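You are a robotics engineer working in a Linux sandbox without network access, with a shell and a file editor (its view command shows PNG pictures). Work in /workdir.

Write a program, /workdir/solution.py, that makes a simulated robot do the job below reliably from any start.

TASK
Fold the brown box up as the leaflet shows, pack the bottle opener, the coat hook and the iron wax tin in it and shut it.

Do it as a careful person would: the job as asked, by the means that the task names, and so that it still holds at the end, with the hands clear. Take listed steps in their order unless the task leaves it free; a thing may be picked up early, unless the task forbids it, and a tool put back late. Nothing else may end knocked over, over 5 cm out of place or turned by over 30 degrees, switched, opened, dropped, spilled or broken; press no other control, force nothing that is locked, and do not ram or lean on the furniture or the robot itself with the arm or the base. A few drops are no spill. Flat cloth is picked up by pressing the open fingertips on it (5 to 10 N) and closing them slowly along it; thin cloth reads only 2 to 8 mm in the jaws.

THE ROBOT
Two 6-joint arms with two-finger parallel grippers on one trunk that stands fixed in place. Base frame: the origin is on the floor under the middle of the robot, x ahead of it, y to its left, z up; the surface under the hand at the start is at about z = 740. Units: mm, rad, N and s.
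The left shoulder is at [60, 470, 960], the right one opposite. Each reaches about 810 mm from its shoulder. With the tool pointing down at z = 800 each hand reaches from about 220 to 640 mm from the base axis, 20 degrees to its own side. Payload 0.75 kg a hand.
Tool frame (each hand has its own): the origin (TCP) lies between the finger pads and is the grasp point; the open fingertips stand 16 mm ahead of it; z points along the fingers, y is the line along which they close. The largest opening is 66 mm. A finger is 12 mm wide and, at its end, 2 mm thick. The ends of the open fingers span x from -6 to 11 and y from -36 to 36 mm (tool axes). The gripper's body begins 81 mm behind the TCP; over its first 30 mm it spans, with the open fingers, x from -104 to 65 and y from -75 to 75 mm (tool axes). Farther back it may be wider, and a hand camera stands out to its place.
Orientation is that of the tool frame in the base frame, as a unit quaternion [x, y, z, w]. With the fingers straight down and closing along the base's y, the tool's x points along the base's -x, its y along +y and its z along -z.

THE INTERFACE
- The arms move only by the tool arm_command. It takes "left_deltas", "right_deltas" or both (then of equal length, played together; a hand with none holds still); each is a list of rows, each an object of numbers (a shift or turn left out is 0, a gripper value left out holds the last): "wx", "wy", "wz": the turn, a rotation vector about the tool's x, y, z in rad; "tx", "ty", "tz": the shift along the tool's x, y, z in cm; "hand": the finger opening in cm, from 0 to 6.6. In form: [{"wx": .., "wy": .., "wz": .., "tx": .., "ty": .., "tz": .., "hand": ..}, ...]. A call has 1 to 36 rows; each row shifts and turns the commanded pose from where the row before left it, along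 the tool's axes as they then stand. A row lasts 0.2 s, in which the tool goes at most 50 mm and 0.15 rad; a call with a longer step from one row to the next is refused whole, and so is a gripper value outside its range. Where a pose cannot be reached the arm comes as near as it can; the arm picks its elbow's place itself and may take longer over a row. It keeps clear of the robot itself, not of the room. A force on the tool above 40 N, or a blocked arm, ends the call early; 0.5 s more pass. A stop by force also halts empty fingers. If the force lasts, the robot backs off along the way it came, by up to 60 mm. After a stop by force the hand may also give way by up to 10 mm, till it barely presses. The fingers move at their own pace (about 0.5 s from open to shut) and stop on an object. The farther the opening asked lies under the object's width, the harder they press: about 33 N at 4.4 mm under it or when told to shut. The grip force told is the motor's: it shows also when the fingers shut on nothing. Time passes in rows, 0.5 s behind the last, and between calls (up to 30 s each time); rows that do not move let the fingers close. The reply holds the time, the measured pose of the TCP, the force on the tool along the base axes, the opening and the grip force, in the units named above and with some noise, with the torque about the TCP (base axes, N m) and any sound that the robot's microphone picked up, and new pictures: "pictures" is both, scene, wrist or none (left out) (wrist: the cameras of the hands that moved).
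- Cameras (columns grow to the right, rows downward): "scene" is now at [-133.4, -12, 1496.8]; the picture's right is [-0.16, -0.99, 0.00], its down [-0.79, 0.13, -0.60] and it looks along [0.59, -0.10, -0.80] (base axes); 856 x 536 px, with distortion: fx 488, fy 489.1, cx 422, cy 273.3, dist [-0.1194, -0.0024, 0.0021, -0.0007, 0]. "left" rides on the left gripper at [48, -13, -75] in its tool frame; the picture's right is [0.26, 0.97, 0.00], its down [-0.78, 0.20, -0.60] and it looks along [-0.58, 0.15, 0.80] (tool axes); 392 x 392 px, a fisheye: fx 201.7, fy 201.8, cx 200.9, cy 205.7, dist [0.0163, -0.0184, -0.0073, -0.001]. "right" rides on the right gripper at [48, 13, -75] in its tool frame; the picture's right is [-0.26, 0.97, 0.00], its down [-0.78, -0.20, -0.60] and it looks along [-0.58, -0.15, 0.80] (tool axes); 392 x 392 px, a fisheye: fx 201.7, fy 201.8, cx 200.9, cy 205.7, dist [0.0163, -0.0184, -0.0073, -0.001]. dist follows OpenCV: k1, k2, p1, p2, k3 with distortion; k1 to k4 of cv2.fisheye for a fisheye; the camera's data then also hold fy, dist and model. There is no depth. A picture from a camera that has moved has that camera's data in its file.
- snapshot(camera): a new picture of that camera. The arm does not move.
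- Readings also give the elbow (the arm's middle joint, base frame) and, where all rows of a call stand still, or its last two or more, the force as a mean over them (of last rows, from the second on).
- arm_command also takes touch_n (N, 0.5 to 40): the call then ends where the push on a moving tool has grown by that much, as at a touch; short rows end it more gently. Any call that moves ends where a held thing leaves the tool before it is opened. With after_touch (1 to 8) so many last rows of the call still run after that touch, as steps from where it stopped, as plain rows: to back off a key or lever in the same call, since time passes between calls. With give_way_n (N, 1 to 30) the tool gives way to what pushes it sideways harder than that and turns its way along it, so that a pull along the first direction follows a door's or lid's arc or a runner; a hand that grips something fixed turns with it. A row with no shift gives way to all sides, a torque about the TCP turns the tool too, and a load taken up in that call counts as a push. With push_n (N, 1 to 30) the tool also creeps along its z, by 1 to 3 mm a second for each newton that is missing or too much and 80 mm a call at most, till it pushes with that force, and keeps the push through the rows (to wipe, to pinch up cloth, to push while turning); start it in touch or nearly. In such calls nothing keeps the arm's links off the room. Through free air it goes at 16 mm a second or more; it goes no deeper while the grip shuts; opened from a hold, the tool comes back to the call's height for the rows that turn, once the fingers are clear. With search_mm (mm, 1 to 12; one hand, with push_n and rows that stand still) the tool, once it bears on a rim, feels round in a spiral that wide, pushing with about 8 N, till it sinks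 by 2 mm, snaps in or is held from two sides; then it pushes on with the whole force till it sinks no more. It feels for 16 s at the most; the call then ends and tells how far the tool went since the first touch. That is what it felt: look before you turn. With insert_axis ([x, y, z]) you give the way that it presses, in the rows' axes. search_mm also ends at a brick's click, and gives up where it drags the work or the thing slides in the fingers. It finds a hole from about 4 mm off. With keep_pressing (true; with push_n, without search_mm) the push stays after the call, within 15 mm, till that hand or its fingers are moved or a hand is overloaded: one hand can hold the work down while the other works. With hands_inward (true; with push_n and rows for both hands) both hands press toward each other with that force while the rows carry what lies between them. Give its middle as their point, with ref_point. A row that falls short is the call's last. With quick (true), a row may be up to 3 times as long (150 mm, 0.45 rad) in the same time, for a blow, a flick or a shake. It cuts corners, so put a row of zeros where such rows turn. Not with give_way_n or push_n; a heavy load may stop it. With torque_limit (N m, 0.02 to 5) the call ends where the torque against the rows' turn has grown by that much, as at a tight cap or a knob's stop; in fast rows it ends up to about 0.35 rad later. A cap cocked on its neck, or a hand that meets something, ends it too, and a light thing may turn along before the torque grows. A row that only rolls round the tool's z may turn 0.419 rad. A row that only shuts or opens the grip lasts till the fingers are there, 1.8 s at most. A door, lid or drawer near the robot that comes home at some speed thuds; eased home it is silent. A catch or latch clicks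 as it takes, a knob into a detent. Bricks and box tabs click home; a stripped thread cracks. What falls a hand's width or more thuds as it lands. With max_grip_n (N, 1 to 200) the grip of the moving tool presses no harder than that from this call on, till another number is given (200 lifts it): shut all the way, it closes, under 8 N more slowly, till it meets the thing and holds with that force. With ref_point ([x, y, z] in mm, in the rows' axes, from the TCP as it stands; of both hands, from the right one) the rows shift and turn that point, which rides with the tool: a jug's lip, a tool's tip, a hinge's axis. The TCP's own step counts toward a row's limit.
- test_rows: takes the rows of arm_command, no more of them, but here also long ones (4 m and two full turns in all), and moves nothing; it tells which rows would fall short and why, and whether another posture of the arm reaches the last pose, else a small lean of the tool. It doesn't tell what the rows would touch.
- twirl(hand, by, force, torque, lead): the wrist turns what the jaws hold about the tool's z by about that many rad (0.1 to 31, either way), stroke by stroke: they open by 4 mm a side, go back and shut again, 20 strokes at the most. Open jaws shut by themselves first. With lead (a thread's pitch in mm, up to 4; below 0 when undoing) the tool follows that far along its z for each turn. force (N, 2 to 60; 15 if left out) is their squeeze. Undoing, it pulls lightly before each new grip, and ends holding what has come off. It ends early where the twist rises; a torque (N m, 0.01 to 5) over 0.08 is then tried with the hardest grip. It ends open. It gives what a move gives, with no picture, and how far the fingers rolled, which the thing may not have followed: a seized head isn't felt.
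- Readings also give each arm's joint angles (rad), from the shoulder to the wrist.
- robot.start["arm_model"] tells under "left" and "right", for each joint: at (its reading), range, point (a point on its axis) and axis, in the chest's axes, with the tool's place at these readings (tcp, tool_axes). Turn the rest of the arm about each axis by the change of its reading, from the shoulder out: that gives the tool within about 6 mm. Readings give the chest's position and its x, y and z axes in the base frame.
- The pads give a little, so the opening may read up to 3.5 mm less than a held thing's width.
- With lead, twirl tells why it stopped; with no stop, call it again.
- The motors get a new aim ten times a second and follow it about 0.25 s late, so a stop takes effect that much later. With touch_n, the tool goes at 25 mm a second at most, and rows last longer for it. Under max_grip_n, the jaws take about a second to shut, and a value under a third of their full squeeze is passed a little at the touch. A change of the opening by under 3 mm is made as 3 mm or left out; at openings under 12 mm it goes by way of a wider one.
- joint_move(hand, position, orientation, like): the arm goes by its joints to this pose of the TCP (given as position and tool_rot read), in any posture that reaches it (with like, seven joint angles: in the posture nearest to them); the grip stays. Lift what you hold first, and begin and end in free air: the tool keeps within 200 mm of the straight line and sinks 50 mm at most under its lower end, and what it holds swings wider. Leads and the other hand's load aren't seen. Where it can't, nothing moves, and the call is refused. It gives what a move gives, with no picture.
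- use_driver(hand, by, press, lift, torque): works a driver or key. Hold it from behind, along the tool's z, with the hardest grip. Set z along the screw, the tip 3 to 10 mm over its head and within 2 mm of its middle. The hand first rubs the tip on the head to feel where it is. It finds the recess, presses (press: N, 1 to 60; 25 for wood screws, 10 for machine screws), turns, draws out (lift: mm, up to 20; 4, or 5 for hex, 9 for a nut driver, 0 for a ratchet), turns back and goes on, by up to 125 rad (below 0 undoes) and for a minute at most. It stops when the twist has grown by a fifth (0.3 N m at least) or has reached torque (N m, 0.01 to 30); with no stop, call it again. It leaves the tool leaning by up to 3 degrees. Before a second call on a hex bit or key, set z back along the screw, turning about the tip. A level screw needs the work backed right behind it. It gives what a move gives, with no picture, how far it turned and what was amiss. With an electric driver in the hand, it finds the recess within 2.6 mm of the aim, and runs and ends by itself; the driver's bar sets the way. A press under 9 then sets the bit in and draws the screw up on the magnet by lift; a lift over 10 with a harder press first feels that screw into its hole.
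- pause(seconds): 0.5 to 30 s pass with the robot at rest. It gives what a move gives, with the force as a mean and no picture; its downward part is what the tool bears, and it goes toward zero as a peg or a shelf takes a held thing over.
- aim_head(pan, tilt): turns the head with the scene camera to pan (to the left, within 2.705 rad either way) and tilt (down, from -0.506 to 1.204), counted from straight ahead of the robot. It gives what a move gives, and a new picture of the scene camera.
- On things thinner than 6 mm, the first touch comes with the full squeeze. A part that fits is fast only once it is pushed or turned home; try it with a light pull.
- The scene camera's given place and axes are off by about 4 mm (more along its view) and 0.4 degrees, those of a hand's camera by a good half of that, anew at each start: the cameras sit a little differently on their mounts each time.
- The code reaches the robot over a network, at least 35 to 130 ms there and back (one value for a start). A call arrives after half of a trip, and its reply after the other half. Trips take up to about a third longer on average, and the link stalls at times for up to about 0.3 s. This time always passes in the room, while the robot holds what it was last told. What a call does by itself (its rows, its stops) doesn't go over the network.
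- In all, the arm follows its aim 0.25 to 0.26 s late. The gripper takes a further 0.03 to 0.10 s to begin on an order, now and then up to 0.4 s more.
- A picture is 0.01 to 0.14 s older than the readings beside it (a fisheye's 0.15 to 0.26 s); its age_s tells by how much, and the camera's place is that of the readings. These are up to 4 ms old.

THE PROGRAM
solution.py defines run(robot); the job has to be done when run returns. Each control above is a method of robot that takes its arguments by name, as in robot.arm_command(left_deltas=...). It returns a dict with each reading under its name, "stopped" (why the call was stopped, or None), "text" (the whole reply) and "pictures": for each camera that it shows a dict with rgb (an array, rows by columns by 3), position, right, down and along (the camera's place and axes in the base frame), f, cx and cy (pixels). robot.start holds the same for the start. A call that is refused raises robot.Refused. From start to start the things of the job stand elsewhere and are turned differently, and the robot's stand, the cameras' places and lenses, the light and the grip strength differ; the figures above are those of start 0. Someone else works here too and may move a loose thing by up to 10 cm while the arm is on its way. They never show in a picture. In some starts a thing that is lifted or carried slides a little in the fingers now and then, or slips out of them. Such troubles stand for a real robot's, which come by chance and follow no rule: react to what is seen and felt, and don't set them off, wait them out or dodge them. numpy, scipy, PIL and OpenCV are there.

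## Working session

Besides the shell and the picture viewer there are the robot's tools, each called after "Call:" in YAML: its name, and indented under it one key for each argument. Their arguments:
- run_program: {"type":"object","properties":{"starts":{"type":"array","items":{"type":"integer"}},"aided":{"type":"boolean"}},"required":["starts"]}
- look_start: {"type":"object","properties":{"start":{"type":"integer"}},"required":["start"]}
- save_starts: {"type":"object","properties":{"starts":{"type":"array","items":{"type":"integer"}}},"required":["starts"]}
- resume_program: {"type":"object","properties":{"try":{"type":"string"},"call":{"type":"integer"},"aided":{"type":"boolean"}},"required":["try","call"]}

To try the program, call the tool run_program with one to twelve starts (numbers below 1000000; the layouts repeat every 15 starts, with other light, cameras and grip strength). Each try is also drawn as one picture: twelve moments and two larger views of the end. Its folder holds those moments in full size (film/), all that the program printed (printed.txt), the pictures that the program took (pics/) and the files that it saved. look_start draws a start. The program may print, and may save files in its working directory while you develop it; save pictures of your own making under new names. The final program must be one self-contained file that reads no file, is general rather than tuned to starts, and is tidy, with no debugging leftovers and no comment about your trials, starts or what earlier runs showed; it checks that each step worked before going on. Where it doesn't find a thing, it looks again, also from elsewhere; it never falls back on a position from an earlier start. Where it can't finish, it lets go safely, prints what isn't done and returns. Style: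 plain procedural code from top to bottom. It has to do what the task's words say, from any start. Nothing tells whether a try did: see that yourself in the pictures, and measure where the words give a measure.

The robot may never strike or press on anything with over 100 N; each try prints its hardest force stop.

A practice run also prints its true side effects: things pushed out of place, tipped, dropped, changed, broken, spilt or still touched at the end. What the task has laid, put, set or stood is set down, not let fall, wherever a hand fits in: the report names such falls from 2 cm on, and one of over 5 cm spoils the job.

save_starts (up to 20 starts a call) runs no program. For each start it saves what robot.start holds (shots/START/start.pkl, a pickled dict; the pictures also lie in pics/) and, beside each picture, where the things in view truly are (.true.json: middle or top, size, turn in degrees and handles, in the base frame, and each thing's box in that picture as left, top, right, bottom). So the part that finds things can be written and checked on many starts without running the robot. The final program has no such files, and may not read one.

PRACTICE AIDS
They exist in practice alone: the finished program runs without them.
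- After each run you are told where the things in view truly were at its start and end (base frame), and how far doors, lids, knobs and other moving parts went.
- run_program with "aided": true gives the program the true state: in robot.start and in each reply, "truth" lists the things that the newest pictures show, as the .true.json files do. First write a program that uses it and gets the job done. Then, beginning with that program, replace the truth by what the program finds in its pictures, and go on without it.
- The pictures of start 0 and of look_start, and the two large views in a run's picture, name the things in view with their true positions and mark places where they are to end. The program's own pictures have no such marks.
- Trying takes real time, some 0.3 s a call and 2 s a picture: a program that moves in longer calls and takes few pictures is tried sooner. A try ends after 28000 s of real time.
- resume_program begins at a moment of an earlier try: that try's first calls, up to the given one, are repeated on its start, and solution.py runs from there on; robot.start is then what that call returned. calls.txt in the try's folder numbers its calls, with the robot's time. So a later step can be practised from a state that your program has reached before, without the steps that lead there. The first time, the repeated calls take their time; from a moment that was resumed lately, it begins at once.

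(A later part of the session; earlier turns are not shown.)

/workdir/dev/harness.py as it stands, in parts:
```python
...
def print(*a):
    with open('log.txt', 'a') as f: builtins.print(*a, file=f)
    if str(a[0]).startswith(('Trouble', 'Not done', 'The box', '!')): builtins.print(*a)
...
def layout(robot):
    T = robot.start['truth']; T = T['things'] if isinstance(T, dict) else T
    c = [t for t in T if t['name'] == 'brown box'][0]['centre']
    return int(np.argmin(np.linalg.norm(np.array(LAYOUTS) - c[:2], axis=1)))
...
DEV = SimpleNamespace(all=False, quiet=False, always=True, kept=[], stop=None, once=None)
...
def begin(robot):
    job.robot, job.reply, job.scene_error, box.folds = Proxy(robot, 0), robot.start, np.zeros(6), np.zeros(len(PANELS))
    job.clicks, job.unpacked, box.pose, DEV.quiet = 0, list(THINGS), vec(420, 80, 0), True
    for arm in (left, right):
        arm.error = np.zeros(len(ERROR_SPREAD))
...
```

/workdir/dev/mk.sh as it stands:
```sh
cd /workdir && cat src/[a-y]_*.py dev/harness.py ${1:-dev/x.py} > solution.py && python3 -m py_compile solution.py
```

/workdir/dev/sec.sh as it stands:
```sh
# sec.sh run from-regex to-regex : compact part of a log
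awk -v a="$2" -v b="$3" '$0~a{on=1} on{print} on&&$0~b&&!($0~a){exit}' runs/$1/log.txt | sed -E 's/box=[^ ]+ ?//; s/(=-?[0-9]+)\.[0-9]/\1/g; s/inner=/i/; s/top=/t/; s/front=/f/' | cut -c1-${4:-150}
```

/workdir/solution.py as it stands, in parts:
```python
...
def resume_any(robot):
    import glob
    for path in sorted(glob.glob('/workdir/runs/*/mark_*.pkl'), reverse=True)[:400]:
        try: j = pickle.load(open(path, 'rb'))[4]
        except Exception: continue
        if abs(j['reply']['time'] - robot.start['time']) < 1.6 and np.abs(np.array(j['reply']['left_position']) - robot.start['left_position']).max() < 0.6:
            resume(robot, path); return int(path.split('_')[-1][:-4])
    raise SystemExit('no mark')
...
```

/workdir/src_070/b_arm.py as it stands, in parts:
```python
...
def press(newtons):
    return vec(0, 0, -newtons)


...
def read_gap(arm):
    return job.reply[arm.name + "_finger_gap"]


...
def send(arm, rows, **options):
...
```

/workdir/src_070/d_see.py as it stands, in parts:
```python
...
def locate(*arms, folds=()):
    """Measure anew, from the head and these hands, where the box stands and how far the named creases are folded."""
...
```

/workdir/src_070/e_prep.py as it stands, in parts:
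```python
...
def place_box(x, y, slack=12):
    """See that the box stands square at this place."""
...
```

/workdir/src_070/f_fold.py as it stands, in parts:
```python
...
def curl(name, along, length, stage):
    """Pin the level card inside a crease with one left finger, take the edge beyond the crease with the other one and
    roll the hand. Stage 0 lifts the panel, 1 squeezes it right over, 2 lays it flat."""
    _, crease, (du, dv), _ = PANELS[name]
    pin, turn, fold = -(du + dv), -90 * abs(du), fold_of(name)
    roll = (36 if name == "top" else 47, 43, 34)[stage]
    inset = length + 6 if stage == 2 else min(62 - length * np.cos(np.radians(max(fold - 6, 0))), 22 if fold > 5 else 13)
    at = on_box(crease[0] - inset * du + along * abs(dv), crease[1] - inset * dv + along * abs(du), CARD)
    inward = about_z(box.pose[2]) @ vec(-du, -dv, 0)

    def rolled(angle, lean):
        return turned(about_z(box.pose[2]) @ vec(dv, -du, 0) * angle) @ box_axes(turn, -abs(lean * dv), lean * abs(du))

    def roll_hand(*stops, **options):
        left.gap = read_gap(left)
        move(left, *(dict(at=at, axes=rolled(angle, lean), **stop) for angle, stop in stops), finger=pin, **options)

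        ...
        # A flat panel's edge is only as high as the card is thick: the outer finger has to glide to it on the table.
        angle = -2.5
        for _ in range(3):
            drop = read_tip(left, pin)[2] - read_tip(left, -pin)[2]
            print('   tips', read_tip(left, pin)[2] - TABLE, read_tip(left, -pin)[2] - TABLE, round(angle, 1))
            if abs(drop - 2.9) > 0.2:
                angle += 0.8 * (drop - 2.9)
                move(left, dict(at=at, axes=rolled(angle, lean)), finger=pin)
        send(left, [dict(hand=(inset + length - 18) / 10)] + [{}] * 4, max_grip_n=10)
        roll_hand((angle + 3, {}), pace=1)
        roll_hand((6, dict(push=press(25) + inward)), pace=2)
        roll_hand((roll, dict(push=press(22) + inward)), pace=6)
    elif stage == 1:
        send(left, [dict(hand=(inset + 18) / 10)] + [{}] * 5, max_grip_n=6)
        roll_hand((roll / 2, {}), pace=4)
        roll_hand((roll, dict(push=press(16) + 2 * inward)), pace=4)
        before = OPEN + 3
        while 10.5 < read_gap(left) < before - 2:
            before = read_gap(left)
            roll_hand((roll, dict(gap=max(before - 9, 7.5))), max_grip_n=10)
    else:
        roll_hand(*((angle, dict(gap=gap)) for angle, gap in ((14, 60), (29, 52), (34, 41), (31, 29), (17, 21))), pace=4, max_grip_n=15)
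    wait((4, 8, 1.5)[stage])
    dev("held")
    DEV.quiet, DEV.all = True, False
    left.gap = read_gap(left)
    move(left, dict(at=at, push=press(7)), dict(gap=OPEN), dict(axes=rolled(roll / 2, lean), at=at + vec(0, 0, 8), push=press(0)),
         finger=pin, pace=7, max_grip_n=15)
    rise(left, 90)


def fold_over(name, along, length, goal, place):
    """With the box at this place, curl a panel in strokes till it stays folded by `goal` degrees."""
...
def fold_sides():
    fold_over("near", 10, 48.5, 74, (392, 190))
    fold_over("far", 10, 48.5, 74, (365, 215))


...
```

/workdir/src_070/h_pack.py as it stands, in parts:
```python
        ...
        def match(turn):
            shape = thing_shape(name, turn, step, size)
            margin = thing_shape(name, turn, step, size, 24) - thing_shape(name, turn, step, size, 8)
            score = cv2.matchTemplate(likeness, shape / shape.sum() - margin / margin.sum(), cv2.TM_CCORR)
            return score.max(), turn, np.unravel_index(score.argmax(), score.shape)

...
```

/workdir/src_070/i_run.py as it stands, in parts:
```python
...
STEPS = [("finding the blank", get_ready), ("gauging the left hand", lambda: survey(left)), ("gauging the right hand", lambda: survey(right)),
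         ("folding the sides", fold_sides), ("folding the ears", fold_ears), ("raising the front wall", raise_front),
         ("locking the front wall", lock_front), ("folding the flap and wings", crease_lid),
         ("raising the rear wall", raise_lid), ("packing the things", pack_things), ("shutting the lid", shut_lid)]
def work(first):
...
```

View /tmp/tab.png

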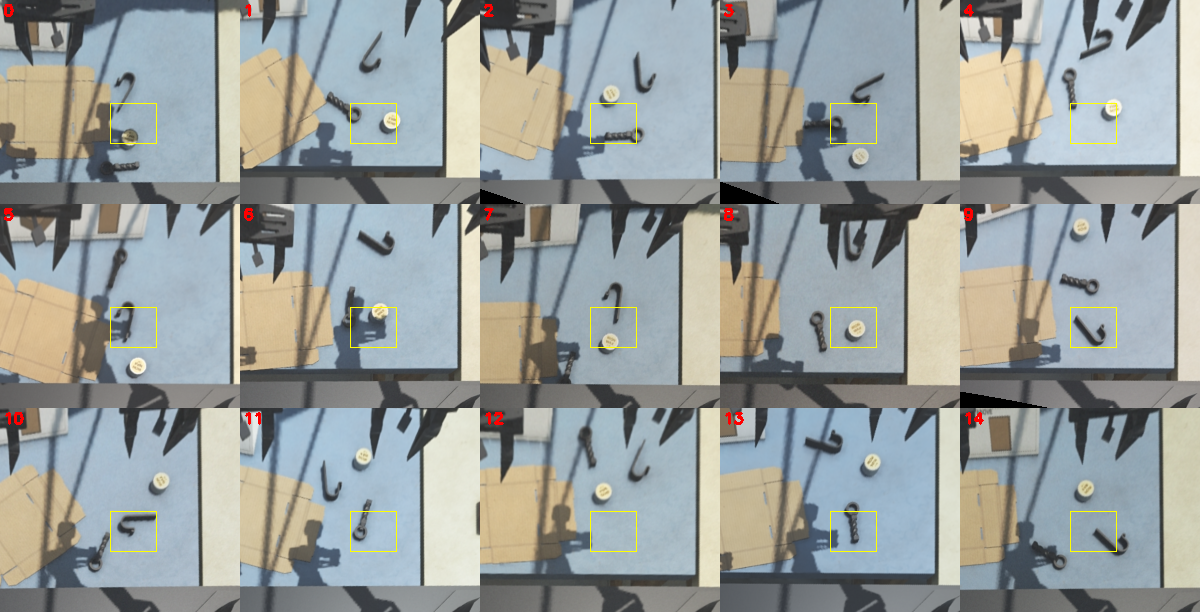

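```bash
cd /workdir; for s in 5 10 12; do echo == $s; grep -E 'seen' runs/070_start$s/log.txt | tail -2 | cut -c1-150; grep -E 'found|close|inside|gripped| set ' runs/070_start$s/log.txt | cut -c1-140; done; cat dev/kept.py; ls runs/070_start8/*close*
```

```text
== 5
#1465 seen 232 0.008 0.92 [343.5  43.7   0.6] back:36.3 lid:5.3 
#1503 seen 216 0.005 0.93 [342.2  43.2  -0.4] lid:88.8 
#1380 found iron 0.68 [ 597.5 -203.5  358. ] bott 0.61 [ 407.  -229.   356.5] coat 0.84 [ 404.  -212.5  165. ] 
#1383 close 0.63 [ 555.5 -190.   179. ] 
#1386 close 0.92 [ 564.5 -193.   339.5] 
#1402 gripped 15.5 
#1406 set 15.5 [ 0.3 -1.9  0.4] 
#1412 inside 0.80 [299.9  49.5  91. ] [299.8  47.9  90.7] box=343,45,0/0/0
#1417 found iron 0.56 [ 437. -223.  358.] coat 0.84 [ 404.  -212.5  165. ] 
#1420 close 0.73 [ 404.  -212.5  165. ] 
#1425 gripped 4.4 
#1429 set 4.4 [-2.9 -2.3 -2.9] 
#1435 inside 0.83 [370.1  47.7 272. ] [373.5  48.8 -88.9] box=344,45,0/0/0
#1440 found iron 0.53 [ 275.  -257.5  358. ] 
#1443 found iron 0.72 [ 266.  -254.5  358. ] 
#1447 close 0.95 [ 266.  -254.5  358. ] 
#1452 gripped 47.2 
#1456 set 46.8 [-1.7 -2.5 -2. ] 
#1462 inside 0.56 [344.8  22.4 358. ] [346.1  26.4  91.2] 
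== 10
#827 seen 229 0.014 0.84 [344.8  39.6  -0. ] back:36.4 lid:3.5 
#865 seen 192 0.022 0.89 [346.5  36.4  -1.3] lid:90.7 
#749 found iron 0.83 [ 533. -316.  358.] bott 0.90 [ 327.5 -140.5  157. ] coat 0.87 [ 408.5 -253.   272. ] 
#752 close 0.82 [ 330.5 -142.   157. ] 
#768 gripped 15.5 
#772 set 15.5 [-1.4 -2.6 -1. ] 
#778 inside 0.89 [298.4  43.6  91. ] [299.9  45.3  90.3] 
#783 found iron 0.83 [ 533. -316.  358.] coat 0.87 [ 408.5 -253.   273.5] 
#786 close 0.67 [ 408.5 -256.   269. ] 
#791 gripped 4.4 
#795 set 4.4 [-1.1 -0.9 -2.6] 
#801 inside 0.84 [372.9  49.2 272. ] [374.8  45.5 -89.5] 
#806 found iron 0.84 [ 533. -316.  358.] 
#809 close 0.93 [ 527. -316.  358.] 
#814 gripped 47.2 
#818 set 47.0 [-0.9 -0.2  0.5] 
#824 inside 0.75 [346.1  22.3 358. ] [347.2  23.3  90.6] 
== 12
#1085 seen 239 0.008 0.91 [343.   43.    0.2] back:34.7 lid:7.0 
#1123 seen 244 0.006 0.93 [342.7  42.2  -0.9] lid:89.0 
#1006 found iron 0.90 [ 494.  -206.5  358. ] bott 0.90 [ 629.  -164.5   14.5] coat 0.77 [ 587. -325.  339.] 
#1009 close 0.89 [ 632.  -164.5   14.5] 
#1025 gripped 15.6 
#1030 set 15.6 [-0.8 -2.4 -1.2] 
#1036 inside 0.90 [296.6  47.1  91. ] [298.1  47.7  89.8] 
#1041 found iron 0.90 [ 494.  -206.5  358. ] coat 0.76 [ 587.  -325.   337.5] 
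#1044 close 0.79 [ 591.5 -326.5  337.5] 
#1049 gripped 4.3 
#1053 set 4.3 [-2.3  0.1  0.4] 
#1059 inside 0.82 [370.   51.4 272. ] [373.4  47.9 -89.2] 
#1064 found iron 0.89 [ 494.  -206.5  358. ] 
#1067 close 0.94 [ 489.5 -205.   358. ] 
#1072 gripped 47.2 
#1076 set 47.2 [-1.6 -1.2  0.1] 
#1082 inside 0.93 [344.9  23.  358. ] [346.1  25.6  90.9] 
"""Load kept views for offline work."""
import sys, pickle, types, numpy as np, cv2
S = types.ModuleType('S'); exec(compile(open('/workdir/solution.py').read(), 'solution.py', 'exec'), S.__dict__)
def revive(x):
    if isinstance(x, types.SimpleNamespace) and hasattr(x, 'rgb'):
        S.job.reply = None; arm = getattr(S, x.arm) if x.arm else None
        old = S.read_joints; S.read_joints = lambda a: x.q
        blur = cv2.GaussianBlur; cv2.GaussianBlur = lambda im, *a: im
        v = S.make_view(dict(rgb=x.rgb, position=x.place, right=x.axes[:, 0], down=x.axes[:, 1], along=x.axes[:, 2], f=x.focal[0], fy=x.focal[1], cx=x.middle[0], cy=x.middle[1], dist=x.lens), arm)
        S.read_joints = old; cv2.GaussianBlur = blur
        return v
    if isinstance(x, (list, tuple)): return [revive(y) for y in x]
    return x
def load(path):
    d = pickle.load(open(path, 'rb')); S.left.error, S.right.error, S.job.scene_error = d['left'], d['right'], d['scene']
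    return revive(d['data']), d['truth']
runs/070_start8/0632_close.pkl
runs/070_start8/0667_close.pkl
runs/070_start8/0685_close.pkl
runs/070_start8/0691_close.pkl
runs/070_start8/0697_close.pkl
runs/070_start8/0703_close.pkl
runs/070_start8/0717_close.pkl
runs/070_start8/0723_close.pkl
runs/070_start8/0729_close.pkl
runs/070_start8/0735_close.pkl
runs/070_start8/0749_close.pkl
runs/070_start8/0755_close.pkl
runs/070_start8/0761_close.pkl
runs/070_start8/0767_close.pkl
runs/070_start8/0781_close.pkl
runs/070_start8/0787_close.pkl
runs/070_start8/0793_close.pkl
runs/070_start8/0799_close.pkl
runs/070_start8/0813_close.pkl
runs/070_start8/0819_close.pkl
runs/070_start8/0825_close.pkl
runs/070_start8/0831_close.pkl
runs/070_start8/0845_close.pkl
runs/070_start8/0851_close.pkl
runs/070_start8/0857_close.pkl
runs/070_start8/0863_close.pkl
```

```bash
cd /workdir; python3 - <<'E'
import re,glob,collections
import numpy as np
D=collections.defaultdict(list)
for f in glob.glob('runs/070_start*/log.txt'):
    cur=None
    for l in open(f):
        if l.startswith('CURL'):
            cur=(l.split(' inset')[0][5:], l.split('stage ')[1][0]); Fs=[]; D[cur].append(Fs)
        elif cur and re.match(r' \d+l ',l):
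            m=re.match(r' \d+l \[.*?\] e\[(.*?)\] F(\S+) g',l); Fs.append(int(m[2]))
        elif cur and re.match(r' \d+ stop',l): print(f[9:16],cur,l.strip()[:60]); 
        elif cur and (' seen ' in l or 'held' in l or 'Trouble' in l): cur=None
for k,v in sorted(D.items()): print(k,len(v),[x[-6:] for x in v[:4]])
E
```

```text
start12 ('near wing', '0') 855 stop [4.4, -1.5, 0.4] [294.0, 272.8, 769.5] [328.0, -400
start12 ('far wing', '0') 938 stop [-0.4, 0.9, 1.3] [435.4, 274.7, 770.9] [328.0, -400
start10 ('near wing', '0') 617 stop [1.6, -2.1, 4.9] [291.6, 285.5, 771.4] [322.3, -402
start5/ ('flap', '0') 1212 stop [2.3, -0.2, 2.6] [392.3, 324.1, 770.3] [327.8, -40
start5/ ('near wing', '0') 1240 stop [4.5, -2.4, 0.3] [301.8, 281.1, 770.8] [327.8, -40
start8/ ('near', '1') 138 stop [0.1, -1.1, 6.1] [331.7, 200.3, 762.2] [330.2, -396
('far', '0') 11 [[25, 22, 24, 10, 14, 26], [22, 23, 25, 11, 14, 22], [24, 24, 22, 10, 14, 27], [24, 22, 21, 11, 13, 22]]
('far', '1') 6 [[11, 21, 23, 24, 24, 22], [8, 20, 23, 21, 23, 24], [24, 26, 10, 17, 22], [12, 25, 25, 24, 24, 25]]
('far wing', '0') 8 [[22, 26, 10, 13, 25], [23, 23, 22, 10, 13, 21], [23, 24, 22, 9, 13, 25], [24, 24, 23, 10, 14, 23]]
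('far wing', '1') 4 [[25, 12, 17, 20, 21, 21], [24, 12, 20, 21, 23, 23], [25, 10, 16, 17, 20, 21], [24, 10, 22, 24, 23, 24]]
('far wing', '2') 2 [[19, 19], [23, 20]]
('flap', '0') 76 [[15, 18, 17, 16, 24, 25], [20, 20, 19, 19, 25, 26], [18, 18, 17, 20, 32], [19, 19, 20, 22, 27, 28]]
('near', '0') 9 [[21, 16, 14, 22, 25, 27], [16, 16, 19, 25, 33], [16, 11, 13, 19, 27, 34], [15, 12, 13, 21, 29, 29]]
('near', '1') 5 [[17, 21, 28, 29, 29, 34], [16, 18, 23, 28, 30, 33], [17, 18, 30, 30, 32, 33], [17, 16, 28, 27, 28, 32]]
('near wing', '0') 9 [[20, 11, 12, 24, 31, 0], [2, 16, 18, 17, 22, 29], [19, 18, 20, 24, 25], [22, 15, 18, 24, 30, 5]]
('near wing', '1') 4 [[13, 27, 30, 29, 28, 34], [13, 28, 32, 30, 30, 34], [13, 28, 31, 27, 31, 32], [19, 14, 26, 30, 29, 29]]
('top', '0') 11 [[24, 23, 21, 11, 13, 13], [24, 22, 22, 11, 13, 13], [24, 24, 21, 10, 14, 14], [24, 25, 24, 12, 15, 14]]
```

```bash
cd /workdir; python3 - <<'E'
import re
p='src/f_fold.py'; s=open(p).read()
s=s.replace('''    inset = length + 6 if stage == 2 else min(62 - length * np.cos(np.radians(max(fold - 6, 0))), 22 if fold > 5 else 13)
''','''    inset = length + 6 if stage == 2 else min(62 - length * np.cos(np.radians(max(fold - 6, 0))), 22)
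    force = 17 if du < 0 or dv > 0 else 22
''')
s=s.replace('''        roll_hand((6, dict(push=press(25) + inward)), pace=2)
        roll_hand((roll, dict(push=press(22) + inward)), pace=6)
''','''        roll_hand((6, dict(push=press(24) + inward)), pace=2)
        roll_hand((roll, dict(push=press(force) + inward)), pace=6)
''')
s=s.replace('''        roll_hand((roll, dict(push=press(16) + 2 * inward)), pace=4)
''','''        roll_hand((roll, dict(push=press(force - 6) + 2 * inward)), pace=4)
''')
s=s.replace('''            roll_hand((roll, dict(gap=max(before - 9, 7.5))), max_grip_n=10)
''','''            roll_hand((roll, dict(gap=max(before - 9, 7.5))), max_grip_n=10)
        if name in ("near", "far") and read_gap(left) < 18:
            roll_hand((roll + DEV.more, dict(gap=2.0)), max_grip_n=DEV.hard)
''')
s=s.replace('''fold_over("near", 10, 48.5, 74, (392, 190))
    fold_over("far", 10, 48.5, 74, (365, 215))''','''fold_over("near", 10, 48.5, 83, (392, 190))
    fold_over("far", 10, 48.5, 83, (365, 215))''')
open(p,'w').write(s)
E
cat > dev/x.py <<'E'
def run(robot):
    begin(robot)
    DEV.hard, DEV.more = {0: (20, 4), 8: (30, 4), 12: (20, 10)}[layout(robot)]
    STEPS[4:] = [("flap", crease_lid)]
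    work(0)
E
sh dev/mk.sh
```

```text
(no output)
```

Call:
run_program:
  starts: [0,8,12]
  aided: true

```text
start 0: the program ran to its end; ended at 663 s after 377 calls; force stops 0; side effects: none; picture: runs/071_start0/film.png
truly, at the start (base frame, mm): brown box middle [433.0, 10.0, 741.0], turned -1.0 degrees; bottle opener middle [263.0, -197.0, 748.0], turned 95.0 degrees; brown box inside top [433.0, 11.0, 743.0], turned -1.0 degrees; coat hook middle [492.0, -203.0, 749.0], turned 150.0 degrees; iron wax tin middle [345.0, -226.0, 749.0], turned 75.0 degrees; brown box left side middle [317.0, 11.0, 741.0], turned to 0.0 degrees (shut 90.0, open 0.0); brown box left front ear middle [316.0, -92.0, 741.0], turned to -0.0 degrees (shut 90.0, open 0.0); brown box left back ear middle [318.0, 111.0, 741.0], turned to 0.0 degrees (shut 90.0, open 0.0); brown box front wall middle [432.0, -92.0, 741.0], turned to -0.0 degrees (shut 90.0, open 0.0); brown box back wall middle [434.0, 111.0, 741.0], turned to -0.0 degrees (shut 90.0, open 0.0); brown box wall top middle [431.0, -120.0, 741.0], turned to -0.0 degrees (shut 90.0, open 0.0); brown box inner wall middle [431.0, -147.0, 741.0], turned to -0.0 degrees (shut 90.0, open 0.0); brown box right side middle [549.0, 8.0, 741.0], turned to 0.0 degrees (shut 90.0, open 0.0); brown box left lid wing middle [329.0, 211.0, 741.0], turned to 0.0 degrees (shut 90.0, open 0.0); brown box right front ear middle [548.0, -94.0, 741.0], turned to -0.0 degrees (shut 90.0, open 0.0); brown box lid middle [435.0, 207.0, 741.0], turned to 0.0 degrees (shut 90.0, open 0.0)
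truly, at the end (base frame, mm): brown box middle [363.0, 59.0, 742.0], turned 2.0 degrees; bottle opener middle [263.0, -197.0, 748.0], turned 95.0 degrees; brown box inside top [363.0, 60.0, 743.0], turned 2.0 degrees; coat hook middle [492.0, -203.0, 749.0], turned 150.0 degrees; iron wax tin middle [345.0, -226.0, 749.0], turned 75.0 degrees; brown box right lid wing middle [443.0, 262.0, 760.0], turned to 91.4 degrees (shut 90.0, open 0.0); brown box lid middle [357.0, 256.0, 742.0], turned to 0.0 degrees (shut 90.0, open 0.0); brown box right back ear middle [454.0, 162.0, 766.0], turned to 0.3 degrees (shut 90.0, open 0.0); brown box lid flap middle [354.0, 342.0, 754.0], turned to 39.7 degrees (shut 90.0, open 0.0); brown box back wall middle [360.0, 160.0, 742.0], turned to -0.0 degrees (shut 90.0, open 0.0); brown box left lid wing middle [269.0, 256.0, 760.0], turned to 89.3 degrees (shut 90.0, open 0.0); brown box left back ear middle [263.0, 156.0, 766.0], turned to -7.8 degrees (shut 90.0, open 0.0); brown box right side middle [457.0, 62.0, 766.0], turned to 84.4 degrees (shut 90.0, open 0.0); brown box left side middle [270.0, 55.0, 766.0], turned to 86.4 degrees (shut 90.0, open 0.0); leaflet middle [718.0, 166.0, 873.0], turned -93.0 degrees; brown box right front ear middle [460.0, -41.0, 766.0], turned to 0.2 degrees (shut 90.0, open 0.0)
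truly, parts that move: brown box left side turns from 90 (shut) to 0 (open) degrees: 0 at the start, 0 to 145.9 on the way, 86.4 at the end; brown box left front ear turns from 90 (shut) to 0 (open) degrees: -0 at the start, -22.4 to -0 on the way, -7.6 at the end; brown box left back ear turns from 90 (shut) to 0 (open) degrees: 0 at the start, -22.7 to 0.1 on the way, -7.8 at the end; brown box front wall turns from 90 (shut) to 0 (open) degrees: -0 at the start, -0 to 0.5 on the way, 0.1 at the end; brown box back wall turns from 90 (shut) to 0 (open) degrees: -0 at the start, -0.1 to 0.5 on the way, -0 at the end; brown box wall top turns from 90 (shut) to 0 (open) degrees: -0 at the start, -0.2 to -0 on the way, -0.1 at the end; brown box inner wall turns from 90 (shut) to 0 (open) degrees: -0 at the start, -0 to 0.2 on the way, 0.1 at the end; brown box right side turns from 90 (shut) to 0 (open) degrees: 0 at the start, 0 to 143.1 on the way, 84.4 at the end
The box is folded, packed and shut.

start 8: the program ran to its end; ended at 627 s after 373 calls; force stops 0; side effects: none; picture: runs/071_start8/film.png
truly, at the start (base frame, mm): brown box middle [441.0, 164.0, 741.0], turned 0.0 degrees; bottle opener middle [375.0, -138.0, 748.0], turned 12.0 degrees; brown box inside top [441.0, 166.0, 743.0], turned 0.0 degrees; coat hook middle [643.0, -240.0, 749.0], turned 4.0 degrees; iron wax tin middle [375.0, -242.0, 749.0], turned -61.0 degrees; brown box left side middle [325.0, 164.0, 741.0], turned to 0.0 degrees (shut 90.0, open 0.0); brown box left front ear middle [326.0, 61.0, 741.0], turned to -0.0 degrees (shut 90.0, open 0.0); brown box front wall middle [442.0, 63.0, 741.0], turned to -0.0 degrees (shut 90.0, open 0.0);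 brown box wall top middle [442.0, 35.0, 741.0], turned to -0.0 degrees (shut 90.0, open 0.0); brown box left back ear middle [325.0, 264.0, 741.0], turned to 0.0 degrees (shut 90.0, open 0.0); brown box inner wall middle [442.0, 8.0, 741.0], turned to -0.0 degrees (shut 90.0, open 0.0); brown box back wall middle [441.0, 266.0, 741.0], turned to -0.0 degrees (shut 90.0, open 0.0); brown box right side middle [557.0, 165.0, 741.0], turned to 0.0 degrees (shut 90.0, open 0.0); brown box right front ear middle [558.0, 63.0, 741.0], turned to -0.0 degrees (shut 90.0, open 0.0); brown box left lid wing middle [334.0, 364.0, 741.0], turned to 0.0 degrees (shut 90.0, open 0.0); brown box lid middle [440.0, 362.0, 741.0], turned to 0.0 degrees (shut 90.0, open 0.0)
truly, at the end (base frame, mm): brown box middle [367.0, 62.0, 742.0], turned 3.0 degrees; bottle opener middle [375.0, -138.0, 748.0], turned 12.0 degrees; brown box inside top [367.0, 63.0, 743.0], turned 3.0 degrees; coat hook middle [643.0, -240.0, 749.0], turned 4.0 degrees; iron wax tin middle [375.0, -242.0, 749.0], turned -61.0 degrees; brown box right lid wing middle [443.0, 266.0, 760.0], turned to 91.3 degrees (shut 90.0, open 0.0); brown box lid middle [357.0, 259.0, 741.0], turned to 0.0 degrees (shut 90.0, open 0.0); brown box right back ear middle [459.0, 167.0, 766.0], turned to -8.9 degrees (shut 90.0, open 0.0); brown box lid flap middle [352.0, 345.0, 754.0], turned to 39.4 degrees (shut 90.0, open 0.0); brown box back wall middle [362.0, 163.0, 742.0], turned to -0.0 degrees (shut 90.0, open 0.0); brown box left lid wing middle [270.0, 257.0, 760.0], turned to 91.5 degrees (shut 90.0, open 0.0); brown box left back ear middle [265.0, 157.0, 766.0], turned to -6.1 degrees (shut 90.0, open 0.0);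 brown box right side middle [460.0, 67.0, 766.0], turned to 86.4 degrees (shut 90.0, open 0.0); brown box left side middle [273.0, 57.0, 766.0], turned to 84.9 degrees (shut 90.0, open 0.0); leaflet middle [730.0, 311.0, 873.0], turned -91.0 degrees; brown box right front ear middle [469.0, -35.0, 766.0], turned to -8.7 degrees (shut 90.0, open 0.0)
truly, parts that move: brown box left side turns from 90 (shut) to 0 (open) degrees: 0 at the start, 0 to 143 on the way, 84.9 at the end; brown box left front ear turns from 90 (shut) to 0 (open) degrees: -0 at the start, -19.2 to -0 on the way, -6.1 at the end; brown box front wall turns from 90 (shut) to 0 (open) degrees: -0 at the start, -0 to 0.4 on the way, 0 at the end; brown box wall top turns from 90 (shut) to 0 (open) degrees: -0 at the start, -0.1 to -0 on the way, -0.1 at the end; brown box left back ear turns from 90 (shut) to 0 (open) degrees: 0 at the start, -19.2 to 0.1 on the way, -6.1 at the end; brown box inner wall turns from 90 (shut) to 0 (open) degrees: -0 at the start, -0 to 0.1 on the way, 0 at the end; brown box back wall turns from 90 (shut) to 0 (open) degrees: -0 at the start, -0.4 to 0.2 on the way, -0 at the end; brown box right side turns from 90 (shut) to 0 (open) degrees: 0 at the start, 0 to 146.9 on the way, 86.4 at the end
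The box is folded, packed and shut.

start 12: the program ran to its end; ended at 698 s after 404 calls; force stops 0; side effects: none; picture: runs/071_start12/film.png
truly, at the start (base frame, mm): brown box middle [431.0, 54.0, 741.0], turned 4.0 degrees; bottle opener middle [628.0, -167.0, 748.0], turned 15.0 degrees; brown box inside top [431.0, 56.0, 743.0], turned 4.0 degrees; coat hook middle [582.0, -328.0, 749.0], turned -23.0 degrees; iron wax tin middle [488.0, -208.0, 749.0], turned 119.0 degrees; brown box inner wall middle [443.0, -102.0, 741.0], turned to -0.0 degrees (shut 90.0, open 0.0); brown box wall top middle [441.0, -75.0, 741.0], turned to -0.0 degrees (shut 90.0, open 0.0); brown box front wall middle [439.0, -47.0, 741.0], turned to -0.0 degrees (shut 90.0, open 0.0); brown box left front ear middle [323.0, -57.0, 741.0], turned to -0.0 degrees (shut 90.0, open 0.0); brown box left side middle [315.0, 45.0, 741.0], turned to 0.0 degrees (shut 90.0, open 0.0); brown box left back ear middle [307.0, 146.0, 741.0], turned to 0.0 degrees (shut 90.0, open 0.0); brown box right front ear middle [554.0, -39.0, 741.0], turned to -0.0 degrees (shut 90.0, open 0.0); brown box left lid wing middle [310.0, 246.0, 741.0], turned to 0.0 degrees (shut 90.0, open 0.0); brown box back wall middle [423.0, 155.0, 741.0], turned to -0.0 degrees (shut 90.0, open 0.0); brown box lid middle [416.0, 251.0, 741.0], turned to 0.0 degrees (shut 90.0, open 0.0); brown box right side middle [547.0, 63.0, 741.0], turned to 0.0 degrees (shut 90.0, open 0.0)
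truly, at the end (base frame, mm): brown box middle [365.0, 69.0, 742.0], turned 3.0 degrees; bottle opener middle [628.0, -167.0, 748.0], turned 15.0 degrees; brown box inside top [365.0, 71.0, 743.0], turned 3.0 degrees; coat hook middle [582.0, -328.0, 749.0], turned -23.0 degrees; iron wax tin middle [488.0, -208.0, 749.0], turned 119.0 degrees; brown box right lid wing middle [440.0, 274.0, 760.0], turned to 89.2 degrees (shut 90.0, open 0.0); brown box lid middle [353.0, 266.0, 741.0], turned to 0.0 degrees (shut 90.0, open 0.0); brown box right back ear middle [454.0, 175.0, 766.0], turned to 0.3 degrees (shut 90.0, open 0.0); brown box lid flap middle [348.0, 353.0, 754.0], turned to 38.1 degrees (shut 90.0, open 0.0); brown box back wall middle [359.0, 170.0, 742.0], turned to -0.0 degrees (shut 90.0, open 0.0); brown box left lid wing middle [267.0, 264.0, 760.0], turned to 92.7 degrees (shut 90.0, open 0.0); brown box left back ear middle [262.0, 164.0, 766.0], turned to -9.4 degrees (shut 90.0, open 0.0); brown box right side middle [460.0, 75.0, 766.0], turned to 82.1 degrees (shut 90.0, open 0.0); brown box left side middle [272.0, 64.0, 766.0], turned to 86.8 degrees (shut 90.0, open 0.0); brown box right front ear middle [465.0, -28.0, 766.0], turned to 0.4 degrees (shut 90.0, open 0.0); brown box front wall middle [371.0, -32.0, 742.0], turned to 0.0 degrees (shut 90.0, open 0.0)
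truly, parts that move: brown box inner wall turns from 90 (shut) to 0 (open) degrees: -0 at the start, -0 to 0.2 on the way, 0.1 at the end; brown box wall top turns from 90 (shut) to 0 (open) degrees: -0 at the start, -0.2 to -0 on the way, -0.1 at the end; brown box front wall turns from 90 (shut) to 0 (open) degrees: -0 at the start, -0 to 0.4 on the way, 0 at the end; brown box left front ear turns from 90 (shut) to 0 (open) degrees: -0 at the start, -25.5 to -0 on the way, -9.2 at the end; brown box left side turns from 90 (shut) to 0 (open) degrees: 0 at the start, 0 to 147.1 on the way, 86.8 at the end; brown box left back ear turns from 90 (shut) to 0 (open) degrees: 0 at the start, -25.9 to 0.1 on the way, -9.4 at the end; brown box right front ear turns from 90 (shut) to 0 (open) degrees: -0 at the start, -11.5 to 0.5 on the way, 0.4 at the end; brown box left lid wing turns from 90 (shut) to 0 (open) degrees: 0 at the start, 0 to 156.1 on the way, 92.7 at the end
The box is folded, packed and shut.
```

```bash
cd /workdir; python3 dev/curls.py 'CURL' runs/071_start* | sed -E 's/ \([^)]*\)//; s/ l0:/:/; s/(near|far|flap|nw|fw)=//g' | cut -c1-190
```

```text
== runs/071_start0
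near i14 s0 f1: |61.0/9  |60.8/8 4 |60.5/10 11 |54.0/9 58 => near:32.0 30.6
near i18 s1 f32: |56.6/6  |46.5/5 69 |36.1/0 99 |25.2/0 113 |15.7/0 125 |11.2/9 137 |10.9/8 138 |6.2/12 144 => near:88.6 86.8
far i14 s0 f-0: |62.7/8  |62.4/9 4 |61.9/8 11 |41.7/0 9 => far:9.1
far i14 s0 f9: |61.3/8  |60.8/10 13 |60.2/10 21 |50.4/8 66 => far:38.2 86.1 35.5
far i21 s1 f38: |61.3/6  |45.4/4 73 |38.6/0 96 |27.2/0 110 |17.4/0 121 |9.5/9 136 |6.2/11 141 => far:86.7 85.1
flap i22 s0 f-3: |62.2/8  |61.9/8 5 |61.3/8 13 |44.0/0 0 => flap:0.9
flap i22 s0 f1: |61.9/8  |61.9/8 5 |61.0/9 13 |42.6/0 1 => flap:2.0
flap i22 s0 f2: |62.2/8  |61.9/9 6 |61.3/9 15 |50.1/7 72 => flap:41.6 40.1
near wing i22 s0 f-1: |61.3/8  |61.3/8 5 |60.8/9 13 |49.3/8 70 => wing:39.0 38.8
near wing i22 s1 f39: |49.3/4  |39.5/0 78 |38.1/0 95 |28.6/0 110 |18.2/0 125 |9.5/0 150 => wing:91.8 89.5
far wing i22 s0 f1: |61.6/9  |61.3/8 6 |60.8/8 14 |42.0/0 11 => wing:12.9
far wing i22 s0 f13: |61.0/8  |60.5/8 17 |59.4/10 27 |44.5/7 84 => wing:48.8 47.6
far wing i22 s1 f49: |41.7/2 76 |39.5/0 95 |28.3/0 112 |17.6/0 129 |9.0/13 153 => wing:93.0 91.4
== runs/071_start12
near i14 s0 f0: |62.0/9  |62.0/9 4 |61.6/10 11 |42.5/0 1 => near:1.0
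near i14 s0 f1: |62.8/10  |62.8/8 5 |62.4/10 12 |54.6/8 61 => near:31.9 32.5
near i18 s1 f32: |55.4/4 35 |37.1/2 82 |34.3/0 103 |24.2/0 115 |13.7/0 132 |11.3/8 137 |10.1/11 141 |5.1/15 144 => near:88.4 87.2
far i14 s0 f0: |61.6/9  |61.2/8 4 |60.8/9 11 |45.2/0 8 => far:8.5
far i14 s0 f9: |60.8/9  |60.5/8 12 |60.1/8 19 |49.1/9 63 => far:28.2 33.5
far i17 s1 f28: |60.8/4  |46.4/4 86 60 |37.1/4 78 |28.5/1 93 |26.9/4  |17.9/2 105 |15.6/0 113 |6.2/0 124 |3.1/10 140 => far:84.6 82.8
flap i22 s0 f-3: |63.2/9 5 |62.4/9 12 |42.9/0 0 => flap:1.5
flap i22 s0 f1: |62.8/9  |62.4/8 5 |62.0/8 13 |41.3/0 0 => flap:1.3
flap i22 s0 f1: |61.6/9  |61.6/8 5 |61.2/8 13 |41.0/0 0 => flap:1.9
flap i22 s0 f2: |61.6/9  |61.6/8 5 |60.8/8 13 |40.6/0 0 => flap:1.9
flap i22 s0 f2: |61.6/8  |61.2/9 5 |60.8/9 14 |49.5/8 70 => flap:37.2 38.4
near wing i22 s0 f0: |64.4/9 5 |63.6/9 14 |51.5/11 73 => wing:34.3 41.1
near wing i22 s1 f34: |50.7/3 42 |39.4/0 82 |37.8/0 99 |26.5/0 116 |17.2/0 132 |8.6/18 156 => wing:94.6 92.9
far wing i22 s0 f1: |62.0/8  |61.6/10 5 |61.2/8 13 |42.5/0 7 => wing:8.6
far wing i22 s0 f9: |61.6/8  |61.2/10 12 |60.5/10 20 |46.0/8 75 => wing:30.9 37.5
far wing i22 s1 f31: |61.2/5  |41.3/3 73 |38.6/0 93 82 |26.9/0 111 |16.0/0 129 |7.8/13 150 => wing:91.4 89.2
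== runs/071_start8
near i14 s0 f1: |64.0/8 4 |63.7/8 10 |43.7/0 3 => near:3.4
near i14 s0 f3: |62.9/10 8 |62.4/8 14 |54.3/8 64 => near:30.9 34.5
near i18 s1 f31: |54.3/4 36 |38.6/2 80 |33.5/0 103 |21.3/0 118 |12.4/2 134 |11.6/9 137 |9.2/10 142 => near:86.7 85.3
far i14 s0 f0: |62.9/9  |62.4/9 4 |62.1/9 12 |42.4/0 9 => far:9.5
far i14 s0 f9: |61.3/8  |61.0/9 13 |60.5/8 20 |50.0/9 66 => far:41.8 84.6 35.3
far i22 s1 f42: |51.8/5 68 |39.4/0 100 |27.0/0 116 |16.2/0 132 |13.8/8 138 |13.2/8 140 |12.7/2 130 |6.8/11 143 => far:88.6 87.1
flap i22 s0 f-1: |62.9/8  |62.6/9 4 |62.1/9 13 |40.2/0 0 => flap:1.5
flap i22 s0 f1: |63.5/8 5 |62.9/9 14 |40.2/0 1 => flap:2.5
flap i22 s0 f2: |63.2/9 5 |62.6/8 14 |50.5/8 72 => flap:40.3 39.7
near wing i22 s0 f-1: |62.4/9  |62.1/9 4 |61.6/9 13 |49.4/8 72 => wing:37.6 36.0
near wing i22 s1 f38: |55.4/3  |42.1/4 74 |37.5/0 97 |26.7/0 113 |15.9/0 132 |8.9/10 154 => wing:93.2 91.7
far wing i22 s0 f1: |60.5/9  |60.5/8 5 |59.9/8 13 |40.8/0 9 => wing:10.0
far wing i22 s0 f10: |61.3/9  |61.0/9 14 |60.2/9 22 |45.6/7 78 => wing:44.3 43.6
far wing i22 s1 f44: |46.7/4 66 |39.4/0 93 |28.4/0 111 |16.7/0 130 |8.9/13 153 => wing:93.7 91.3
```

```bash
cd /workdir; grep MARK runs/071_start12/log.txt | cut -c1-60; python3 - <<'E'
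p='src/f_fold.py'; s=open(p).read()
s=s.replace('''        roll_hand((6, dict(push=press(24) + inward)), pace=2)
''','''        for a in DEV.steps: roll_hand((a, dict(push=press(force + 2) + inward)), pace=2)
''')
open(p,'w').write(s)
E
cat > dev/x.py <<'E'
def run(robot):
    resume_any(robot)
    DEV.steps = (16,)
    fold_over("flap", 0, 39.2, 34, (385, 70))
E
sh dev/mk.sh; grep -n "def resume_any" -A3 solution.py | head -3
```

```text
MARK 1 call=4 t=4 box=431,54,0/4/0
MARK 2 call=43 t=54 
MARK 3 call=82 t=102 
MARK 4 call=210 t=344 
MARK 5 call=404 t=698 box=365,69,1/3/0 nbe=-9.4 nfe=-9.2 nw=
1359:def resume_any(robot):
1360-    import glob
1361-    for path in sorted(glob.glob('/workdir/runs/*/mark_*.pkl'), reverse=True)[:400]:
```

Call:
resume_program:
  try: "071_start12"
  call: 210
  aided: true

```text
start 12: the program ran to its end; ended at 528 s after 104 calls; force stops 0; side effects: none; picture: runs/072_start12/film.png
truly, at the start (base frame, mm): brown box middle [431.0, 54.0, 741.0], turned 4.0 degrees; bottle opener middle [628.0, -167.0, 748.0], turned 15.0 degrees; brown box inside top [431.0, 56.0, 743.0], turned 4.0 degrees; coat hook middle [582.0, -328.0, 749.0], turned -23.0 degrees; iron wax tin middle [488.0, -208.0, 749.0], turned 119.0 degrees; brown box inner wall middle [443.0, -102.0, 741.0], turned to -0.0 degrees (shut 90.0, open 0.0); brown box wall top middle [441.0, -75.0, 741.0], turned to -0.0 degrees (shut 90.0, open 0.0); brown box front wall middle [439.0, -47.0, 741.0], turned to -0.0 degrees (shut 90.0, open 0.0); brown box left front ear middle [323.0, -57.0, 741.0], turned to -0.0 degrees (shut 90.0, open 0.0); brown box left side middle [315.0, 45.0, 741.0], turned to 0.0 degrees (shut 90.0, open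 0.0); brown box left back ear middle [307.0, 146.0, 741.0], turned to 0.0 degrees (shut 90.0, open 0.0); brown box right front ear middle [554.0, -39.0, 741.0], turned to -0.0 degrees (shut 90.0, open 0.0); brown box left lid wing middle [310.0, 246.0, 741.0], turned to 0.0 degrees (shut 90.0, open 0.0); brown box back wall middle [423.0, 155.0, 741.0], turned to -0.0 degrees (shut 90.0, open 0.0); brown box lid middle [416.0, 251.0, 741.0], turned to 0.0 degrees (shut 90.0, open 0.0); brown box right side middle [547.0, 63.0, 741.0], turned to 0.0 degrees (shut 90.0, open 0.0)
truly, at the end (base frame, mm): brown box middle [377.0, 68.0, 742.0], turned -1.0 degrees; bottle opener middle [628.0, -167.0, 748.0], turned 15.0 degrees; brown box inside top [377.0, 69.0, 743.0], turned -1.0 degrees; coat hook middle [582.0, -328.0, 749.0], turned -23.0 degrees; iron wax tin middle [488.0, -208.0, 749.0], turned 119.0 degrees; brown box lid flap middle [384.0, 349.0, 757.0], turned to 49.8 degrees (shut 90.0, open 0.0); brown box lid middle [382.0, 265.0, 741.0], turned to 0.0 degrees (shut 90.0, open 0.0); brown box right lid wing middle [488.0, 265.0, 742.0], turned to 0.2 degrees (shut 90.0, open 0.0); brown box left lid wing middle [276.0, 270.0, 742.0], turned to 0.3 degrees (shut 90.0, open 0.0); brown box back wall middle [380.0, 169.0, 742.0], turned to -0.0 degrees (shut 90.0, open 0.0); brown box right back ear middle [474.0, 166.0, 766.0], turned to 0.4 degrees (shut 90.0, open 0.0); brown box left back ear middle [283.0, 170.0, 766.0], turned to -9.3 degrees (shut 90.0, open 0.0); brown box right side middle [472.0, 65.0, 766.0], turned to 82.5 degrees (shut 90.0, open 0.0); brown box left side middle [285.0, 70.0, 766.0], turned to 87.2 degrees (shut 90.0, open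 0.0); brown box front wall middle [375.0, -34.0, 742.0], turned to 0.0 degrees (shut 90.0, open 0.0); brown box right front ear middle [469.0, -37.0, 766.0], turned to 0.5 degrees (shut 90.0, open 0.0)
truly, parts that move: brown box inner wall turns from 90 (shut) to 0 (open) degrees: -0 at the start, -0 to 0.2 on the way, 0.1 at the end; brown box wall top turns from 90 (shut) to 0 (open) degrees: -0 at the start, -0.2 to -0 on the way, -0.1 at the end; brown box front wall turns from 90 (shut) to 0 (open) degrees: -0 at the start, -0 to 0.4 on the way, 0 at the end; brown box left front ear turns from 90 (shut) to 0 (open) degrees: -0 at the start, -25.5 to -0 on the way, -9.1 at the end; brown box left side turns from 90 (shut) to 0 (open) degrees: 0 at the start, 0 to 147.1 on the way, 87.2 at the end; brown box left back ear turns from 90 (shut) to 0 (open) degrees: 0 at the start, -25.9 to 0.1 on the way, -9.3 at the end; brown box right front ear turns from 90 (shut) to 0 (open) degrees: -0 at the start, -11.5 to 0.5 on the way, 0.5 at the end; brown box left lid wing turns from 90 (shut) to 0 (open) degrees: 0 at the start, 0 to 0.4 on the way, 0.3 at the end
```

```bash
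cd /workdir; python3 dev/curls.py 'CURL' runs/072_start* | sed -E 's/ l0:/:/; s/(near|far|flap|nw|fw)=//g' | cut -c1-190;  sh dev/sec.sh 072_start12 'CURL' 'held' 120 | head -12; sh dev/sec.sh 071_start12 'CURL far wing' 'held' 120 | head -12
```

```text
== runs/072_start12
flap i22 s0 f-3: (2.1 -0.5 @-2.9) |62.8/9  |62.8/9 4 |43.7/0 0 |40.2/0  => flap:1.2
flap i22 s0 f1: (2.2 -1.0 @-3.2) |62.0/10  |62.0/9 4 |44.5/0 0 |40.2/0  => flap:1.7
flap i22 s0 f2: (2.1 -0.7 @-2.9) |61.6/7  |61.6/9 4 |43.3/0 1 |39.8/0  => flap:3.4
flap i22 s0 f3: (2.1 -1.0 @-3.0) |62.0/9  |62.0/9 5 |60.1/8 28 |41.0/0 14 => flap:17.7
flap i22 s0 f18: (2.1 -0.7 @-2.8) |60.8/9 15 |60.5/8 20 |55.8/8 45 |32.8/0 104 => flap:50.0 49.8
CURL flap inset 22 stage 0 fold -3 lean 0
 226l [-0 279 2] e[1 -1 -1] F19 g65.9/0 
   tips 2.087643394530687 -0.4766216243431245 -2.5
 227l [0 279 1] e[1 -1 -1] F18 g65.9/0 
   tips 2.148248715568684 -0.5487742887606828 -2.8
 228l [0 279 1] e[1 -1 -1] F20 g65.9/0 
   tips 2.1480642570166992 -0.5491592953599138 -2.9
 229l [0 279 1] e[1 -1 -1] F21 g65.9/0 
 230l [0 279 1] e[1 -2 -1] F20 g62.8/9 
 231l [0 278 3] e[1 -0 -1] F16 g62.8/9 flap=4
 232l [0 277 12] e[-0 -8 -3] F14 g43.7/0 flap=0
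 233l [-0 261 19] e[-0 -0 -2] F27 g40.2/0 
CURL far wing inset 22 stage 0 fold 1 lean 0
 360l [98 212 2] e[-0 0 -1] F24 g65.9/0 
   tips 1.906131788179323 -0.6728097993449182 -2.5
 361l [98 212 1] e[0 0 -1] F22 g65.1/0 
   tips 2.089925483728848 -0.8264875250679324 -2.8
   tips 2.089925483728848 -0.8264875250679324 -2.8
 362l [98 212 1] e[1 0 -1] F21 g62.0/8 
 363l [96 212 3] e[3 0 -0] F9 g61.6/10 fw=5
 364l [96 212 6] e[1 1 -0] F14 g61.2/8 fw=13
 365l [86 212 25] e[-7 2 -7] F24 g42.5/0 fw=7
#371 seen 380 0.008 0.96 [366.1  57.3  -0.4] far wing:8.6 
CURL far wing inset 22 stage 0 fold 9 lean 0
```

```bash
cd /workdir; python3 - <<'E'
p='src/f_fold.py'; s=open(p).read()
s=s.replace('''        send(left, [dict(hand=(inset + length - 18) / 10)] + [{}] * 4, max_grip_n=10)
        roll_hand((angle + 3, {}), pace=1)
        for a in DEV.steps: roll_hand((a, dict(push=press(force + 2) + inward)), pace=2)
''','''        send(left, [dict(hand=(inset + length - 18) / 10)] + [{}] * 4, max_grip_n=DEV.squeeze)
        for a, pace in DEV.steps: roll_hand((a, dict(push=press(force + 4) + inward)), pace=pace)
''')
open(p,'w').write(s)
E
cat > dev/x.py <<'E'
def run(robot):
    resume_any(robot)
    DEV.squeeze, DEV.steps = 17, ((0, 1), (3, 1), (6, 1), (9, 1))
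    locate(left); place_box(385, 70, 14)
    curl("flap", 0, 39.2, 0); locate(left)
    DEV.squeeze, DEV.steps = 10, ((14, 8),)
    place_box(385, 70, 14)
    curl("near wing", 212, 39.8, 0); locate(left)
    place_box(367, 55, 14)
    curl("far wing", 212, 39.8, 0); locate(left)
E
sh dev/mk.sh
```

```text
(no output)
```

Call:
resume_program:
  try: "071_start12"
  call: 210
  aided: true

```text
start 12: the program ran to its end; ended at 461 s after 68 calls; force stops 0; side effects: none; picture: runs/073_start12/film.png
truly, at the start (base frame, mm): brown box middle [431.0, 54.0, 741.0], turned 4.0 degrees; bottle opener middle [628.0, -167.0, 748.0], turned 15.0 degrees; brown box inside top [431.0, 56.0, 743.0], turned 4.0 degrees; coat hook middle [582.0, -328.0, 749.0], turned -23.0 degrees; iron wax tin middle [488.0, -208.0, 749.0], turned 119.0 degrees; brown box inner wall middle [443.0, -102.0, 741.0], turned to -0.0 degrees (shut 90.0, open 0.0); brown box wall top middle [441.0, -75.0, 741.0], turned to -0.0 degrees (shut 90.0, open 0.0); brown box front wall middle [439.0, -47.0, 741.0], turned to -0.0 degrees (shut 90.0, open 0.0); brown box left front ear middle [323.0, -57.0, 741.0], turned to -0.0 degrees (shut 90.0, open 0.0); brown box left side middle [315.0, 45.0, 741.0], turned to 0.0 degrees (shut 90.0, open 0.0); brown box left back ear middle [307.0, 146.0, 741.0], turned to 0.0 degrees (shut 90.0, open 0.0); brown box right front ear middle [554.0, -39.0, 741.0], turned to -0.0 degrees (shut 90.0, open 0.0); brown box left lid wing middle [310.0, 246.0, 741.0], turned to 0.0 degrees (shut 90.0, open 0.0); brown box back wall middle [423.0, 155.0, 741.0], turned to -0.0 degrees (shut 90.0, open 0.0); brown box lid middle [416.0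, 251.0, 741.0], turned to 0.0 degrees (shut 90.0, open 0.0); brown box right side middle [547.0, 63.0, 741.0], turned to 0.0 degrees (shut 90.0, open 0.0)
truly, at the end (base frame, mm): brown box middle [366.0, 55.0, 742.0], turned 0.0 degrees; bottle opener middle [628.0, -167.0, 748.0], turned 15.0 degrees; brown box inside top [366.0, 57.0, 743.0], turned 0.0 degrees; coat hook middle [582.0, -328.0, 749.0], turned -23.0 degrees; iron wax tin middle [488.0, -208.0, 749.0], turned 119.0 degrees; brown box right lid wing middle [472.0, 255.0, 745.0], turned to 9.3 degrees (shut 90.0, open 0.0); brown box lid middle [367.0, 252.0, 741.0], turned to 0.0 degrees (shut 90.0, open 0.0); brown box right back ear middle [461.0, 156.0, 766.0], turned to 0.4 degrees (shut 90.0, open 0.0); brown box lid flap middle [367.0, 344.0, 743.0], turned to 3.8 degrees (shut 90.0, open 0.0); brown box back wall middle [366.0, 156.0, 742.0], turned to -0.0 degrees (shut 90.0, open 0.0); brown box left lid wing middle [265.0, 256.0, 754.0], turned to 40.4 degrees (shut 90.0, open 0.0); brown box left back ear middle [269.0, 156.0, 766.0], turned to -9.3 degrees (shut 90.0, open 0.0); brown box right side middle [460.0, 55.0, 766.0], turned to 82.4 degrees (shut 90.0, open 0.0); brown box left side middle [273.0, 56.0, 766.0], turned to 86.9 degrees (shut 90.0, open 0.0); brown box right front ear middle [460.0, -48.0, 766.0], turned to 0.5 degrees (shut 90.0, open 0.0); brown box front wall middle [365.0, -46.0, 742.0], turned to 0.1 degrees (shut 90.0, open 0.0)
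truly, parts that move: brown box inner wall turns from 90 (shut) to 0 (open) degrees: -0 at the start, -0 to 0.1 on the way, 0.1 at the end; brown box wall top turns from 90 (shut) to 0 (open) degrees: -0 at the start, -0.2 to -0 on the way, -0.1 at the end; brown box front wall turns from 90 (shut) to 0 (open) degrees: -0 at the start, -0 to 0.1 on the way, 0.1 at the end; brown box left front ear turns from 90 (shut) to 0 (open) degrees: -0 at the start, -9.1 to -0 on the way, -9.1 at the end; brown box left side turns from 90 (shut) to 0 (open) degrees: 0 at the start, 0 to 89.7 on the way, 86.9 at the end; brown box left back ear turns from 90 (shut) to 0 (open) degrees: 0 at the start, -9.3 to 0 on the way, -9.3 at the end; brown box right front ear turns from 90 (shut) to 0 (open) degrees: -0 at the start, -0 to 0.5 on the way, 0.5 at the end; brown box left lid wing turns from 90 (shut) to 0 (open) degrees: 0 at the start, 0 to 73.7 on the way, 40.4 at the end
```

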